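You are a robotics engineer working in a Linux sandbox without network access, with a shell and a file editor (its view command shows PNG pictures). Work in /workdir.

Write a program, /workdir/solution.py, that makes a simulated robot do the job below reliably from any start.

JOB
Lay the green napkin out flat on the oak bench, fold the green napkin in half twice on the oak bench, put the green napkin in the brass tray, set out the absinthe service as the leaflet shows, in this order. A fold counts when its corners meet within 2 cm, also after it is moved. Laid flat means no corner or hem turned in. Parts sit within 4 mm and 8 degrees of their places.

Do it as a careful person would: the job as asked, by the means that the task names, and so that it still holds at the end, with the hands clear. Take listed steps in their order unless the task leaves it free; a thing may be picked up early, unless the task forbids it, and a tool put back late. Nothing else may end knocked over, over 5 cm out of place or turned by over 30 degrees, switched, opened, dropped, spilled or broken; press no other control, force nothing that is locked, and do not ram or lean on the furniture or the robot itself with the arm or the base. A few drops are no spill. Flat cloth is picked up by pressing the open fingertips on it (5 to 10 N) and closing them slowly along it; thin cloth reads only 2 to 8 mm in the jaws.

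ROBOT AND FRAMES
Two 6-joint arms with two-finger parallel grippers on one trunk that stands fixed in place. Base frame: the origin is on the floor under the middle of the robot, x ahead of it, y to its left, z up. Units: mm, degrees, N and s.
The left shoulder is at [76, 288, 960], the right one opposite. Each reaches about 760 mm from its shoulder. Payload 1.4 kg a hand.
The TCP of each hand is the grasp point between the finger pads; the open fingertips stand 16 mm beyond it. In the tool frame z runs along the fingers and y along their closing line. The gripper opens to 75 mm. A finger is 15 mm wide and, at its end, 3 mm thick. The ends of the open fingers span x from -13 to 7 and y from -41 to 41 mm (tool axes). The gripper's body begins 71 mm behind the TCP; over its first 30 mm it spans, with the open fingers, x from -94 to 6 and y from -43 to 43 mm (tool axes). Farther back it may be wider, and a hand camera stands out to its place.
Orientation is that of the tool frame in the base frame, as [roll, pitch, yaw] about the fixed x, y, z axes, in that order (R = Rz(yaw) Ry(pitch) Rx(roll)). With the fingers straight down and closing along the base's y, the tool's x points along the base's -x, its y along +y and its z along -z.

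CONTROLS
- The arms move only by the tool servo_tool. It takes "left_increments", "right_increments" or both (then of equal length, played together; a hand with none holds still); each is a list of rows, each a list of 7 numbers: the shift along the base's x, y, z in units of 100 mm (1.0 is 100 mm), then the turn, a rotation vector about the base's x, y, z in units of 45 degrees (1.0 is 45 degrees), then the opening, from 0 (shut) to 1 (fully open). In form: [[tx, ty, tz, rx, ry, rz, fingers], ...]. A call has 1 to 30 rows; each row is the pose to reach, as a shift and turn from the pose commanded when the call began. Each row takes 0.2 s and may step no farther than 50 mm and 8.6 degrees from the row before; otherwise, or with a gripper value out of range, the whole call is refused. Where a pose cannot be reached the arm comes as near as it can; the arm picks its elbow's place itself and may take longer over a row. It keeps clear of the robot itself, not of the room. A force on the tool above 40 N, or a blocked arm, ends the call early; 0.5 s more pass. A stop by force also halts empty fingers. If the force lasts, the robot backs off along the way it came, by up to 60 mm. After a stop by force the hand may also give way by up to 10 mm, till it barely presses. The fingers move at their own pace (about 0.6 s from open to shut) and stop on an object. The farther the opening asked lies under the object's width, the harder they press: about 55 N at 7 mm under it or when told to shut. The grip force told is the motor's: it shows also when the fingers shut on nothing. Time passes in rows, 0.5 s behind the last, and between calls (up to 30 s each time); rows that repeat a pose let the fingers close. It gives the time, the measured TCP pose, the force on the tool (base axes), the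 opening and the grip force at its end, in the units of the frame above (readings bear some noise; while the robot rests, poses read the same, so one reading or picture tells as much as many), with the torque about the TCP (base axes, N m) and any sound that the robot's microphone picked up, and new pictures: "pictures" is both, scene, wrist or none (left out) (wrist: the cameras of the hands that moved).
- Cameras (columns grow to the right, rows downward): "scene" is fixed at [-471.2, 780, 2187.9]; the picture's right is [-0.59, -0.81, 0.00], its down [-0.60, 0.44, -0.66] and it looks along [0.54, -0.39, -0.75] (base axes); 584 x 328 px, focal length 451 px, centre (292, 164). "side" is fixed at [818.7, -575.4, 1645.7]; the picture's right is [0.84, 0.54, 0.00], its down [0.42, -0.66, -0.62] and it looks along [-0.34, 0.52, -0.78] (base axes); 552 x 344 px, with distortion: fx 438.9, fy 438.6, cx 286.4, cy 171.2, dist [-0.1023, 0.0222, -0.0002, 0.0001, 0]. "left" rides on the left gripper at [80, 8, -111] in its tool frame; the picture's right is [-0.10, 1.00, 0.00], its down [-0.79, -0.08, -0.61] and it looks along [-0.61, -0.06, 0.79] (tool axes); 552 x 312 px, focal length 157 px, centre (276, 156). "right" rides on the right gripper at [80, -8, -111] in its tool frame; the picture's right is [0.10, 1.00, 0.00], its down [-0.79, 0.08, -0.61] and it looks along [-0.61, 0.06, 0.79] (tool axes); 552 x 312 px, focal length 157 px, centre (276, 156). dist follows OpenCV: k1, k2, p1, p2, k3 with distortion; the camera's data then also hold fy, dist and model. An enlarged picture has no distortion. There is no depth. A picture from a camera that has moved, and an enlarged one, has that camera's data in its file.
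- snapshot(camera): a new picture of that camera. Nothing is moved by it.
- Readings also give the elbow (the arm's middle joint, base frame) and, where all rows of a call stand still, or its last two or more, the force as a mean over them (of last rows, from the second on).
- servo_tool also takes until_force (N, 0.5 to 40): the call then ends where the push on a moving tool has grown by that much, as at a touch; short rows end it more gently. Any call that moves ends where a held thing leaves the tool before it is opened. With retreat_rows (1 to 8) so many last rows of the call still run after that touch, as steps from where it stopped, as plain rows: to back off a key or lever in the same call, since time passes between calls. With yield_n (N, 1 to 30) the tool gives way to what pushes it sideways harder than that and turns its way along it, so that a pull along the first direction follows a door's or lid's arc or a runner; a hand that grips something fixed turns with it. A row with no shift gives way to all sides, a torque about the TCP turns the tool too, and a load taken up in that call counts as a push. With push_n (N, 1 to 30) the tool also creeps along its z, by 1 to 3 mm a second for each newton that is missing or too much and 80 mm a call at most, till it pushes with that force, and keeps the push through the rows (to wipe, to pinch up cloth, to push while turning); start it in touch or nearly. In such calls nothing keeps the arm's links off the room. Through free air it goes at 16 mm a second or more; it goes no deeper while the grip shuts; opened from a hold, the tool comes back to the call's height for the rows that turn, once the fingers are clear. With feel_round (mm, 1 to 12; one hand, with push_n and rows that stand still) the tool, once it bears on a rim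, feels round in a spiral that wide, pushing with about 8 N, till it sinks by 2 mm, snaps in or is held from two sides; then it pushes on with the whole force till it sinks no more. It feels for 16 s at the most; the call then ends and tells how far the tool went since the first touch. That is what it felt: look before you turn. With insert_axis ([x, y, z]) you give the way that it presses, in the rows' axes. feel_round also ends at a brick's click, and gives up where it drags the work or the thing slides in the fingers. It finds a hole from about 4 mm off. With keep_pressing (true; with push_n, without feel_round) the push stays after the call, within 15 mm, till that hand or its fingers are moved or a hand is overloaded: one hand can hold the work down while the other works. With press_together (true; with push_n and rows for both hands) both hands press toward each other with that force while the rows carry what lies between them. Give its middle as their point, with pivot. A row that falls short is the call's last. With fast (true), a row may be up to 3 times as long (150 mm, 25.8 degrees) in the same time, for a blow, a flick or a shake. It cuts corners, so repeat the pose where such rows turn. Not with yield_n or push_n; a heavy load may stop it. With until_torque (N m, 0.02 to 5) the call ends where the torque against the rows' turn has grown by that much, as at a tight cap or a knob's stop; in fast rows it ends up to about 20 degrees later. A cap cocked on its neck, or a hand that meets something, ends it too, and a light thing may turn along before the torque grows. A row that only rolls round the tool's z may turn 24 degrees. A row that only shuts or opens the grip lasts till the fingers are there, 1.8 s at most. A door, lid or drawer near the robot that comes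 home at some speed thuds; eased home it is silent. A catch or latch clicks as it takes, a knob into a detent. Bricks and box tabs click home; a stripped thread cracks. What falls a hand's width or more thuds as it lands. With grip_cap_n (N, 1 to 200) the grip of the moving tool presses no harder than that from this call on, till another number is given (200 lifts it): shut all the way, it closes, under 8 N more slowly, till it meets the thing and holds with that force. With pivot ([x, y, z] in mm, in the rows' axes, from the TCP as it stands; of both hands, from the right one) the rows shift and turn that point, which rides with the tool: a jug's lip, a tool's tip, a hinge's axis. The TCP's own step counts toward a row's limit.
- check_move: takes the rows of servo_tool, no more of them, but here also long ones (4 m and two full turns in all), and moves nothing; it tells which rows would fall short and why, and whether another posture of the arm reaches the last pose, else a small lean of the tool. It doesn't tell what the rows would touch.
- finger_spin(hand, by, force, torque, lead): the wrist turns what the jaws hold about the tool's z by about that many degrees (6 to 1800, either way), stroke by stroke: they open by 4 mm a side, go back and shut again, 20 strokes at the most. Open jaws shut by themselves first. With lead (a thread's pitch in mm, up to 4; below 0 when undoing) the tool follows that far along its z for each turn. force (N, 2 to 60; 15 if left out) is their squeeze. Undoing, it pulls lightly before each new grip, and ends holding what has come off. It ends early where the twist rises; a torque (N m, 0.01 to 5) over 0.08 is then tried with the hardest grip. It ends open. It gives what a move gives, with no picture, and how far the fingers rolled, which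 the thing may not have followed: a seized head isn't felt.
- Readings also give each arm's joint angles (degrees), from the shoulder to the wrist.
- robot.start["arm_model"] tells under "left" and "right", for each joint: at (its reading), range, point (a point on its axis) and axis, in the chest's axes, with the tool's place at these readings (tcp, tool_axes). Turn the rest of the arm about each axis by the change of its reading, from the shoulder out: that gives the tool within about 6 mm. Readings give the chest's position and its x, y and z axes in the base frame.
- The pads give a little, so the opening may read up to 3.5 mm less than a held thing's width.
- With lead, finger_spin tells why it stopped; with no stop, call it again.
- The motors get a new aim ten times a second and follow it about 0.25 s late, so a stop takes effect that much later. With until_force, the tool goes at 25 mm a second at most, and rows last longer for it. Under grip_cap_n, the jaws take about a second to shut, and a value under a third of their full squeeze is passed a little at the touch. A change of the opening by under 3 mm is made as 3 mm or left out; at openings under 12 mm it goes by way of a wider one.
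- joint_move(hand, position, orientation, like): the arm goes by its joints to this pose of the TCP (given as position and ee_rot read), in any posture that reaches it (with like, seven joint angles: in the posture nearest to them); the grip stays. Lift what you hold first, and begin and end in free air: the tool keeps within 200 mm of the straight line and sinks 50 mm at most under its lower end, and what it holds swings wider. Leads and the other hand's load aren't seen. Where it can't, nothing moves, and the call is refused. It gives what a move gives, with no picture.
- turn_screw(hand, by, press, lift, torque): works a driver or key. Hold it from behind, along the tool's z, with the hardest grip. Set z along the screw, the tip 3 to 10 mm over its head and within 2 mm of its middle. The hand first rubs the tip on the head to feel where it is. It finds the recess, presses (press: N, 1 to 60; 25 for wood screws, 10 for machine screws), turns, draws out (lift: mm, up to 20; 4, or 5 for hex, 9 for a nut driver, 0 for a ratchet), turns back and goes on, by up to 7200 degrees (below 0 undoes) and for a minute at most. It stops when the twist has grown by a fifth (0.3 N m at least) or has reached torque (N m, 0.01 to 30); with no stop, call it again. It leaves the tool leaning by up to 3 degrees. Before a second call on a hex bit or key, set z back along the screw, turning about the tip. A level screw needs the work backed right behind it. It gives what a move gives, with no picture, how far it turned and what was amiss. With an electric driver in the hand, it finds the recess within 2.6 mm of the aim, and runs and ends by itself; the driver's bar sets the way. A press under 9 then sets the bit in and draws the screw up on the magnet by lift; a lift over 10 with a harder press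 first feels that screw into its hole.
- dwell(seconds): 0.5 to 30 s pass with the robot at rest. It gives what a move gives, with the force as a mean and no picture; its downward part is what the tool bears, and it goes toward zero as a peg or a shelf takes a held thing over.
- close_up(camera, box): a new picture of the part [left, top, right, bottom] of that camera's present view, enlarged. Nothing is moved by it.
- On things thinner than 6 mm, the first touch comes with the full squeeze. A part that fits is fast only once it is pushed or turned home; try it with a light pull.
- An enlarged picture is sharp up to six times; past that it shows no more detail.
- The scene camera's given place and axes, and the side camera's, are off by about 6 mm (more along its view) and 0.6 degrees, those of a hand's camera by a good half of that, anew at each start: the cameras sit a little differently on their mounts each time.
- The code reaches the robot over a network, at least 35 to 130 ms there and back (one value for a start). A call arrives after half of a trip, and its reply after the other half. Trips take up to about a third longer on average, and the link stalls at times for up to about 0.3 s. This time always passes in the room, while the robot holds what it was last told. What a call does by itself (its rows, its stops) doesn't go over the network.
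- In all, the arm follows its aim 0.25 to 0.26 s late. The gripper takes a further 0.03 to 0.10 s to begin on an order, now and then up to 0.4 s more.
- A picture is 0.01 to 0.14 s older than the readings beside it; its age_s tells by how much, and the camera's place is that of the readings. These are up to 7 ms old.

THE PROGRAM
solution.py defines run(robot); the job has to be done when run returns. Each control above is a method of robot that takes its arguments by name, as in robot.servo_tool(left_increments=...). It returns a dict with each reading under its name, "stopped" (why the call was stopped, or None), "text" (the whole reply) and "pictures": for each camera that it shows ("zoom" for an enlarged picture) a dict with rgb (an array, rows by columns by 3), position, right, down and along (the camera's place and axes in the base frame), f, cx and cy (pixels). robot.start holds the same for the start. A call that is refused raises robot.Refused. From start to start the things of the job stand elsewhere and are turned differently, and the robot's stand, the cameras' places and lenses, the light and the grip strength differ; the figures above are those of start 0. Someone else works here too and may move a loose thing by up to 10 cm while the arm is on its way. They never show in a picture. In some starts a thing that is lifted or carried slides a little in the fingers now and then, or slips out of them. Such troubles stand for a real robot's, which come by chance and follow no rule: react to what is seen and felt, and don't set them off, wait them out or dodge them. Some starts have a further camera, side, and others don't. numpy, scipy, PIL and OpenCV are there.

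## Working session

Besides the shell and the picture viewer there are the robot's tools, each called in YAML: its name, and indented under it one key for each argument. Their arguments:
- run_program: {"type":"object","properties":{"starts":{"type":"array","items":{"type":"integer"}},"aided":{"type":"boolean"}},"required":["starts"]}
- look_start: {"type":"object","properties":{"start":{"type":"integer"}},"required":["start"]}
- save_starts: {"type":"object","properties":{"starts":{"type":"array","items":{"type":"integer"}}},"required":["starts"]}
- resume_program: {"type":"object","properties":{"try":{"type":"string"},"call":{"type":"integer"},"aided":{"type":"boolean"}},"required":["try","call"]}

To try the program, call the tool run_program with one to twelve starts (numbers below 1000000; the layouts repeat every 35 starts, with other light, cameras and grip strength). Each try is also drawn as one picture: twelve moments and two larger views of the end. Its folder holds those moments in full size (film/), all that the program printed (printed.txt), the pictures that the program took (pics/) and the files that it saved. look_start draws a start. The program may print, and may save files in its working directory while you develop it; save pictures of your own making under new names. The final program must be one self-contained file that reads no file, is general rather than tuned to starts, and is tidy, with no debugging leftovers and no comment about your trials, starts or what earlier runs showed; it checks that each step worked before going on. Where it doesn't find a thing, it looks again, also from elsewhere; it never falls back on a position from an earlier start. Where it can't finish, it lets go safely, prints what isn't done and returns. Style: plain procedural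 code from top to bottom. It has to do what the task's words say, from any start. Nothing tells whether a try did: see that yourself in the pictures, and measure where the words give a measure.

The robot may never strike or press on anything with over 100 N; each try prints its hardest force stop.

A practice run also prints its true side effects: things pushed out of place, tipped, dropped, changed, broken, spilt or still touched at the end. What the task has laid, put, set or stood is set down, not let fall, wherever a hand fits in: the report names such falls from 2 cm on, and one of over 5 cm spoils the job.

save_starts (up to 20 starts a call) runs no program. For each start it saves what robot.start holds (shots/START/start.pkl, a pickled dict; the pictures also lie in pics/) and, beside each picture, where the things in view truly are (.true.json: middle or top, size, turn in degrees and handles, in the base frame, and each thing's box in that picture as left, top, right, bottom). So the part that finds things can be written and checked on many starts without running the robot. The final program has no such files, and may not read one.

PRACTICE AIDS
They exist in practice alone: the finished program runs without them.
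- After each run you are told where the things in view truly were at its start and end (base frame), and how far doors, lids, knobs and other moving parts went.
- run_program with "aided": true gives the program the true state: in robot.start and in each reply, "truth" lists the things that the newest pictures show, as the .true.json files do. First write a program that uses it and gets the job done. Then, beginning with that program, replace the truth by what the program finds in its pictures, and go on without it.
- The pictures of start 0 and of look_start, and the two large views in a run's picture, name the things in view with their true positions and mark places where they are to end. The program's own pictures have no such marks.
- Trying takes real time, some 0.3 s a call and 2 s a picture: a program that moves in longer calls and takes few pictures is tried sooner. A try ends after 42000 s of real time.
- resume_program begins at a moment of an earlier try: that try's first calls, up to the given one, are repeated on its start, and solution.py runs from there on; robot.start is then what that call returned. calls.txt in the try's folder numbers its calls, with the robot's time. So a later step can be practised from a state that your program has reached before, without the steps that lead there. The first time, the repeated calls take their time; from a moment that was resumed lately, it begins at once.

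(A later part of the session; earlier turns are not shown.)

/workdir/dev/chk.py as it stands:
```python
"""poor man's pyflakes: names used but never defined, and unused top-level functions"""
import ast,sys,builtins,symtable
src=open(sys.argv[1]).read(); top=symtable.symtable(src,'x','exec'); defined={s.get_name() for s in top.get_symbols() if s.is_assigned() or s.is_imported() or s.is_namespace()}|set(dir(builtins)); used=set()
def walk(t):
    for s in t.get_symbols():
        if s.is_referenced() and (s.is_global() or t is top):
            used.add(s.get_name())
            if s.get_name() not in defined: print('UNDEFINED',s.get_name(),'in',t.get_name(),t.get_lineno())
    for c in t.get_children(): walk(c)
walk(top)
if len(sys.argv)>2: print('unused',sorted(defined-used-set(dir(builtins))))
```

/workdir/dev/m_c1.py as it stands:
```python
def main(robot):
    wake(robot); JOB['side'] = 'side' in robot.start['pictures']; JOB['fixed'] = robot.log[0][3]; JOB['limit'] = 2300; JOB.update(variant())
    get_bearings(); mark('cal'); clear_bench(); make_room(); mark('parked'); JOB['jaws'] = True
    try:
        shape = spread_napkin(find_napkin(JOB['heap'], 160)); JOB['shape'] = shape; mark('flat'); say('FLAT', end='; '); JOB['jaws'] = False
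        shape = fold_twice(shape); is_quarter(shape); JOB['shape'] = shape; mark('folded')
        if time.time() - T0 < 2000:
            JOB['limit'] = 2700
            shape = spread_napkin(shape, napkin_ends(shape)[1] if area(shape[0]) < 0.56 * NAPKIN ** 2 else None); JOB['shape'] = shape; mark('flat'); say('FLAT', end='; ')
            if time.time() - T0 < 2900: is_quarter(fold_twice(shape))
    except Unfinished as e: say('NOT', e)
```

```bash
cd /workdir/dev; cat src/35_fold*; cat t_dry2.py
```

```text
# ---------------------------------------------------------------- folding

def crease_ends(corners, inside):
    """The spots for both hands, a little inside the middles of the napkin's left and right hems."""
    middles = (corners + np.roll(corners, 1, 0)) / 2
    first = np.argmax(middles[:, 1])
    way = unit(middles[first] - middles[first - 2])
    return {"left": middles[first] - inside * way, "right": middles[first - 2] + inside * way}


def hem_distances(hand, spot, across):
    """How far this hand's camera shows the far hem, the near hem and its own side's hem to be from a spot at the crease's end."""
    view, inward, asides = look(hand), -SIDE[hand] * across, np.arange(40, 130, 4)
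    ends = [edge_distance(view, spot, way * np.cross(across, Z), -way * SIDE[hand] * asides, 100, 240) for way in (1, -1)]
    log('   hems', hand, np.round(ends, 1))  #dev
    return *ends, edge_distance(view, spot, -inward, np.r_[-asides, asides], -25, 50)


def take_crease(corners):
    """Pinches the flat napkin at both ends of its middle line. Returns how much cloth hangs from each hand, or None if they have no hold."""
    inside = 16
    spots = crease_ends(corners, inside)
    across = unit(spots["left"] - spots["right"])
    ahead = np.cross(across, Z)
    axes = {hand: min((pointing(heading(across), lean) for lean in range(-30, 31, 6)),
                      key=lambda axes: strain(hand, at_height(spot + 8 * SIDE[hand] * across, BENCH + 12), axes, alone=True) + 100 * (1 + axes[2, 2]))
            for hand, spot in spots.items()}
    travel({hand: (at_height(spots[hand], BENCH + 85), axes[hand]) for hand in SIDE}, grip=50)
    t0 = nap('before')  #dev
    for hand, side in SIDE.items():
        far, near, edge = hem_distances(hand, spots[hand], across)
        if np.isnan(far + near + edge):
            return None
        spots[hand] = spots[hand] + (far - near) / 2 * ahead + (edge - inside) * side * across
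    astray = list(SIDE)
    for last in (False, False, True):
        set_down({hand: (touching(spots[hand], axes[hand], 50), axes[hand]) for hand in astray}, 4, 2.5)
        errors = {hand: np.nan_to_num(np.subtract(*hem_distances(hand, fingertips(hand), across)[:2])) / 2 for hand in astray}
        say('set', [int(2 * e) for e in errors.values()], end=' ')  #dev
        astray = [hand for hand, error in errors.items() if abs(error) > 2.7]
        if last or not astray:
            break
        spots.update({hand: fingertips(hand) + errors[hand] * ahead for hand in astray})
        ease_off(astray, 12)
    work_fingers({hand: 0 * Z for hand in SIDE}, 15)
    hanging = {hand: np.nan_to_num(np.mean(hem_distances(hand, fingertips(hand), across)[:2]), nan=168) - 7 for hand in SIDE}
    grip_ruck(SIDE)
    log('   moved', ((nap('pinched') - t0) @ ahead).round(), [ARM[h]['opening'] for h in SIDE]); JOB['hanging'] = hanging; mark('pinched')  #dev
    if all(map(holds, SIDE)):
        return hanging
    set_down({hand: (ARM[hand]["aim"][0] - 12 * Z, axes[hand]) for hand in SIDE}, 3)
    work_fingers({hand: 0 * Z for hand in SIDE}, 60)
    ease_off(SIDE, 20)
    return None


def trailing(crease, tilt):
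    """Tool axes that close across a crease of this heading, their tips tilted towards its right."""
    return turn(-tilt * along(crease)) @ pointing(crease)


def lay_over(hanging):
    """The first fold: lifts the napkin by its middle line and lays both halves down together, their hems to the far side.

    The hems meet the bench at a very shallow slope, so that even curled corners are swept out.
    """
    hang, half = np.mean(list(hanging.values())), span() / 2
    lifted = {hand: (at_height(ARM[hand]["aim"][0], BENCH + 49 + hang), ARM[hand]["aim"][1]) for hand in SIDE}
    steps = (635, hang + 25, 10), (630, hang + 11, 10), (530, hang - 5, 10), (465, hang - 28, 10), (400, hang - 75, 20), (501 - hang, 20, 30), (486 - hang, 12, 30)
    stops = [lifted] + [{hand: (np.array([x, JOB["lane"] + 15 + side * half, BENCH + 16 + height]), trailing(90, tilt)) for hand, side in SIDE.items()}
                        for x, height, tilt in steps]
    carry(stops[:2], 20); stops = stops[2:]; t = nap('hung'); log('   hang', round(hang), [(fingertips(h)[2] - t[length(t - fingertips(h)) < 250, 2]).round() for h in SIDE])  #dev
    carry(stops, 20)


def leave_crease(hand):
    shift({hand: 6 * Z}, grip=46, free=False)
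    shift({hand: 35 * Z - 40 * X}, 12, free=False)
    raise_by([hand], 80)


def mismatch(middle):
    """By what angle round the middle the upper corners are short of the lower ones, and how much farther out they are; None if they can't be told apart."""
    shape = outline(inspect("right", square_round(middle + (190, -160, 0), 100), 2, 20, 290))
    if shape is None:
        return None
    upper, lower = (at_height(farthest(shape[0], way) - middle, 0) for way in (-12, -74))
    say('mis', round(heading(upper) - heading(lower), 1), round(length(upper) - length(lower)), end='; '); log('   tips', (upper + middle)[:2], (lower + middle)[:2]); show('left', 'roll'); nap('rolling')  #dev
    return (heading(upper) - heading(lower), length(upper) - length(lower)) if 12 < length(upper - lower) < 130 else None


def roll_over(hanging):
    """The second fold: the left hand swings its end of the crease low round the middle, till the corners that trail after it meet the others.

    Tells whether the hand kept its hold.
    """
    start, end = ARM["left"]["aim"][0], ARM["right"]["aim"][0]
    middle = (start + end) / 2 + (np.mean(list(hanging.values())) - 164) * X
    first, angle, radius = heading(start - middle), 165, length(end - middle) + 8

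    def stop(angle, height, radius):
        return {"left": (middle + np.sqrt(radius ** 2 - height ** 2) * along(first - angle) + height * Z, trailing(90 - angle, np.interp(angle, [0, 45], [30, -35])))}

    stops = [stop(now, np.interp(now, [0, 25, 135, angle], [0, 40, 40, 16]), np.interp(now, [0, angle], [length(start - middle), radius]))
             for now in np.linspace(0, angle, 17)[1:]]
    carry(stops[:6], 15)
    leave_crease("right")
    stand_back("right")
    carry(stops[6:], 15)
    mark('rolling')  #dev
    short = 183 - angle
    for left, height in ((8, 12), (0, 6)):
        short, out = mismatch(middle) or (short, 0)
        change = np.clip(-1.2 * out, -18, 18) * (abs(out) > 3)
        carry([stop(angle + share * (short - left), height + up, radius + share ** 0.3 * change) for share, up in ((0.5, 8 + abs(change)), (1, 0))], 8)
        angle, radius, short = angle + short - left, radius + change, left
    held = holds("left")
    stand_back("right")
    show('left', 'rolled'); mark('rolled')  #dev
    leave_crease("left")
    return held


def is_quarter(shape):
    """Tells whether this outline is that of the napkin folded twice with its corners together."""
    corners = bounding_corners(shape)
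    sides, short = length(corners - np.roll(corners, 1, 0))[:2], cdist(corners, shape[0]).min(1)
    log('   quarter?', sides.round(), short.round(), round(area(shape[0]) / sides.prod(), 3)); say('box', sides.astype(int), int(short.max()), end='; ')  #dev
    return sides.min() > NAPKIN / 2 - 9 and sides.max() < NAPKIN / 2 + 18 and short.max() < 18


def fold_twice(shape):
    """Folds the flat napkin in half twice. Returns its outline then."""
    hanging = take_crease(four_corners(shape))
    if hanging:
        lay_over(hanging)
        t = spy('strip'); say('strip', length(t - np.roll(t, 1, 0)).astype(int), end='; '); JOB['hanging'] = hanging; mark('strip')  #dev
    if hanging and all(map(holds, SIDE)) and roll_over(hanging):
        say('fold', spread(spy('quarter', (400, JOB['lane'] - 60, 750), 180)), end='; '); mark('quarter')  #dev
        return find_napkin(np.array([402, JOB["lane"] - 78, BENCH]), 130)
    set_fingers(list(SIDE), 60)
    raise_by(SIDE, 60)
    return find_napkin(np.array([420, JOB["lane"], BENCH]), 220)


def fold_napkin(heap):
    """Lays the napkin, which lies round there, out flat and folds it, anew if its corners do not meet. Returns its outline."""
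    shape, first = find_napkin(heap, 160), None
    for _ in range(4):
        if _ and area(shape[0]) < 0.56 * NAPKIN ** 2 and not JOB.get('refold'): return shape  #dev
        shape = spread_napkin(shape, first)
        JOB['shape'] = shape; mark('flat'); say('FLAT', end='; ')  #dev
        shape = fold_twice(shape)
        if is_quarter(shape):
            return shape
        first = napkin_ends(shape)[1] if area(shape[0]) < 0.56 * NAPKIN ** 2 else None
    raise Unfinished("the napkin's corners do not meet")


# ---------------------------------------------------------------- the tray

def see_tray(near):
    """The tray's middle and heading, seen by the left hand from over this place, or from elsewhere."""
    for middle, half in ((near, 190), (near, 280), (np.array([400, 420, BENCH]), 330)):
        middle, yaw, score = find_tray(inspect("left", square_round(middle, half), 2, 18, 2.1 * half))
        log('   tray', middle.round(), yaw, round(score, 2))  #dev
        if score > 0.3:
            return middle, yaw
    raise Unfinished("the tray is not to be seen")


def rim_posts(middle, yaw):
    edge = np.linspace(-1, 1, 8)
    return [(*(middle + 120 * (i * along(yaw) + j * along(yaw + 90)))[:2], 8, TRAY_RIM) for i in edge for j in edge if max(abs(i), abs(j)) == 1]


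def slide_tray(goal):
    """Draws the tray along the bench to the goal, with the shut fingers hooked behind its wall."""
    for margin in (20, 20, 25, 30, 40, None):
        middle, yaw = JOB["tray"]
        way = (goal - middle) * [1, 1, 0]
        if length(way) < (margin or 45):
            return
        if not margin:
            raise Unfinished("the tray does not slide")
        normal = along(yaw + 90 * round((heading(way) - yaw) / 90))
        wall = at_height(middle, 765) + 113 * normal + np.cross(Z, normal) * np.clip(113 * np.cross(normal, way)[2] / (normal @ way), -90, 90)
        axes = min((pointing(heading(normal) + spin, lean) for spin in (90, -90) for lean in (0, -12, 12, -24, 24)),
                   key=lambda axes: sum(strain("left", spot, axes) for spot in (wall, wall + way)) + 100 * (1 + axes[2, 2]))
        travel({"left": (wall - 13 * normal + 90 * Z, axes)}, grip=0)
        raise_by(["left"], -90, 20)
        move("left", wall + way + 9 * unit(way), step=12, free=False)
        show('left', 'slid')  #dev
        shift({"left": 8 * Z - 12 * unit(way)}, 10, free=False)
        raise_by(["left"], 90)
        JOB["tray"] = see_tray(goal)


def parking_place(middle, yaw):
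    """Where the tray is out of the lane and clear of the other things."""
    y = max(middle[1], JOB["lane"] + 228 + 120 * abs(along(yaw)).sum())
    posts = np.array(JOB["posts"])
    for x in np.arange(max(middle[0], JOB["front"] + 170), max(JOB["front"] + 110, 320), -10):
        if (cdist(np.array(rim_posts(np.array([x, y, 0]), yaw))[:, :2], posts[:, :2]) - posts[:, 2]).min() > 15:
            break
    return np.array([x, y, TRAY_RIM])


def take_closed_corner(tip, inward):
    """Pins the folded napkin inside its closed corner with one finger and sweeps the corner up against it with the other."""
    width = 44
    spot = tip + (30 - width / 2) * along(inward)
    axes = turn(4 * along(inward - 90)) @ stances({"left": (spot, [inward], JOB["tray"][0], -20)})[0]["left"]
    pose = touching(spot, axes, 0) + 2 * Z, axes
    travel({"left": (pose[0] + 80 * Z, axes)}, grip=width)
    set_down({"left": pose}, 4, 3)
    work_fingers({"left": (width - 15) / 2 * along(inward)}, 15)
    grip_ruck(["left"])
    return holds("left")


def trailed(path, bearing):
    """The headings that the towed napkin's diagonal takes at the points of this path."""
    bearings = []
    for step in np.diff(path, axis=0):
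        bearing += np.degrees(np.sin(np.radians(heading(step) - bearing)) * length(step) / 125)
        bearings.append(bearing)
    return np.array(bearings)


def tow(bearing, middle, yaw):
    """Draws the folded napkin, low and by the corner that the left hand holds, over the rim and square into the tray."""
    place, axes = ARM["left"]["aim"]
    arrival = 105 + wrap(yaw + 45 - 105, 90)
    start, end = at_height(place, 0), at_height(middle, 0) + 103 * along(arrival)
    shares = np.linspace(0, 1, 25)[:, None]
    paths = [(1 - shares) ** 2 * start + 2 * shares * (1 - shares) * (end - 0.5 * length(end - start) * along(arrival + lead)) + shares ** 2 * end
             for lead in range(-60, 61, 2)]
    path = min(paths, key=lambda path: abs(trailed(path, bearing)[-1] - arrival))
    heights = np.interp(np.arange(1, 25), [0, 3, 20, 24], [16, 45, 45, 18])
    log('   tow', arrival, trailed(path, bearing)[::4].round(), path[::4, :2].round().tolist())  #dev
    carry([{"left": (at_height(point, BENCH + 16 + height), turn((now - bearing) * Z) @ axes)}
           for point, height, now in zip(path[1:], heights, trailed(path, bearing))][2::3], 14)
    return arrival


def tuck_in(corners, middle, yaw):
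    """Presses the shut fingers on that corner of the folded napkin which lies farthest out of the tray, and draws it in."""
    sides = along(np.array([yaw, yaw + 90]))
    offsets = (corners - middle) @ sides.T
    offset = offsets[abs(offsets).max(1).argmax()]
    spot = next(spot for spot in np.linspace(offset, offsets.mean(0), 20)[4:] if abs(spot).max() < 95)
    spot, way = at_height(middle, BENCH) + spot @ sides, (np.sign(offset) * NAPKIN / 4 - offset) @ sides
    axes = dragging("left", [spot, spot + way])[0]
    travel({"left": (touching(spot, axes, 0) + 70 * Z, axes)}, grip=0)
    raise_by(["left"], -58, 15, free=False)
    raise_by(["left"], -6, push=-3 * Z, free=False)
    shift({"left": 0.85 * way}, 7, free=False)
    ease_off(["left"], 70)


def put_in_tray(shape):
    """Takes the folded napkin into the tray and sees that it lies inside it."""
    bearing = 135
    stand_back("right")
    for _ in range(5):
        JOB["tray"] = middle, yaw = see_tray(JOB["tray"][0])
        corners = four_corners(shape)
        near, reach = corners.mean(0), abs((shape[0] - middle) @ along(np.array([yaw, yaw + 90])).T).max()
        log('   in tray?', round(reach)); is_quarter(shape) if _ else None  #dev
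        if reach < TRAY[0] / 2:
            return
        if length(near - middle) < 75:
            tuck_in(corners, middle, yaw)
        else:
            tip = corners[np.argmax(corners @ along(bearing))]
            bearing = heading(tip - near)
            if take_closed_corner(tip, bearing + 180):
                mark('took')  #dev
                bearing = tow(bearing, middle, yaw)
            set_fingers("left", 40)
            shift({"left": 25 * Z + 10 * along(bearing)}, 12, free=False)
            raise_by(["left"], 90)
            near = fingertips("left") - 110 * along(bearing)
        say('tow', spread(spy('tray', middle, 180)), end='; '); mark('towed')  #dev
        shape = outline(inspect("left", square_round(near, 170), 2, 20, 380)) or find_napkin(np.array([400, JOB["lane"] + 100, BENCH]), 260)
    raise Unfinished("the napkin is not wholly in the tray")
import sys, fake, numpy as np
S = fake.load()
def poly(c):
    c = np.array([[*p, 736.] for p in c]); P = np.concatenate([np.linspace(a, b, int(np.linalg.norm(b - a)), endpoint=False) for a, b in zip(c, np.roll(c, -1, 0))]); return P, np.zeros(len(P))
for n in map(int, sys.argv[1:]):
    print('=== layout', n); r = S.Logged(fake.Robot(S, n)); S.wake(r); J = S.JOB; T = r.truth; J['limit'] = 1e9
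    J['front'] = T['oak bench']['top'][0] - 400 if 'top' in T['oak bench'] else T['oak bench']['centre'][0] - 400
    J['posts'] = [(x, y, a + 8, z) for x, y, a, z in S.truth_posts()]; J['lane'] = lane = max(T['absinthe board']['centre'][1] + 373, T['walnut serving plank']['centre'][1] + 355)
    c1 = np.array(T['green napkin']['own_corners'][1]); heap = poly(c1[:2] + np.array([[60 * np.sin(a), 115 - 115 * np.cos(a)] for a in np.arange(0, 6.2, .5)]))
    sq = lambda x0, x1, dy: poly([(x0, lane - 187 + dy), (x1, lane - 187 + dy), (x1, lane + 187 + dy), (x0, lane + 187 + dy)])
    C=np.array([(245,lane-185),(615,lane-185),(615,lane+185),(245,lane+185)],float)
    def tk(k,f): return poly([p for j in range(4) for p in ([C[j]] if j!=k else [C[j]+(C[j-1]-C[j])*f*1.41/370,C[j]+(C[(j+1)%4]-C[j])*f*1.41/370])])
    shapes = [tk(0,22)]*2+[tk(1,12),tk(2,45),tk(2,45),tk(3,22),tk(3,22),sq(245,619,0)]; r._r.limit = -12
    S.find_napkin = lambda m, h: (S.survey(m, h), shapes.pop(0) if len(shapes) > 1 else shapes[0])[1]; S.outline = lambda *a, **k: None
    cs = [(c1, 90, 10), ((390, 60, 736), 90, 3), ((300, lane - 60, 736), 10, 3), (c1 + (0, 20, 0), 117, 3), ((315, lane - 100, 736), 19, 3)] + [((390, 60, 736), 90, 3), ((300, lane - 60, 736), 10, 3)] * 5
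    def tc(h, m, half, way, fits):
        S.inspect(h, S.square_round(m, half)); p, i, f = cs.pop(0); p = np.array(p, float); assert fits(p), p; return dict(tip=p, inward=i, fault=f, sharp=f<9, askew=-36*(h=='right'))
    S.stretch = lambda x, z, a, most=0: (S.carry([S.pair(x, z, a + 105 * (z > 1100) + 10, 70)]), a + 105 * (z > 1100))[1]
    S.trailing_corner = tc; S.stand_back('left', 'right')
    S.spread_napkin(S.find_napkin(heap[0].mean(0), 160)); print()
```

```bash
cd /workdir/dev; ./mk.sh < m_c1.py; cat queue.txt | head -20; cat mk.sh fin.sh
```

```text
x=0
x=0
x=0
x=0
x=0
x=0
x=0
x=0
x=0
x=0
x=0
x=0

#!/bin/bash
# dev build: src/*.py + devlog.py + main(robot) from stdin -> solution.py ; also lib.py for offline use
cd /workdir/dev; cat src/*.py | grep -v '#dev$' > lib.py; cat src/*.py devlog.py - > /workdir/solution.py; python3 -m py_compile /workdir/solution.py lib.py
python3 chk.py ../solution.py
grep -o '^def [a-z_]*' /workdir/solution.py | sort | uniq -d | grep -v -E ' (view_of|outline|restore|run)$'
#!/bin/bash
# final build
cd /workdir/dev; cat src/*.py | grep -v '#dev$' | python3 -c "
import sys,re
t=sys.stdin.read()
t=re.sub(r'\n+(# -{20})', r'\n\n\n\1', t); t=re.sub(r'\n{4,}', '\n\n\n', t)
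sys.stdout.write(t.strip()+'\n')" > /workdir/solution.py; python3 -m py_compile /workdir/solution.py; python3 chk.py ../solution.py; wc /workdir/solution.py
```

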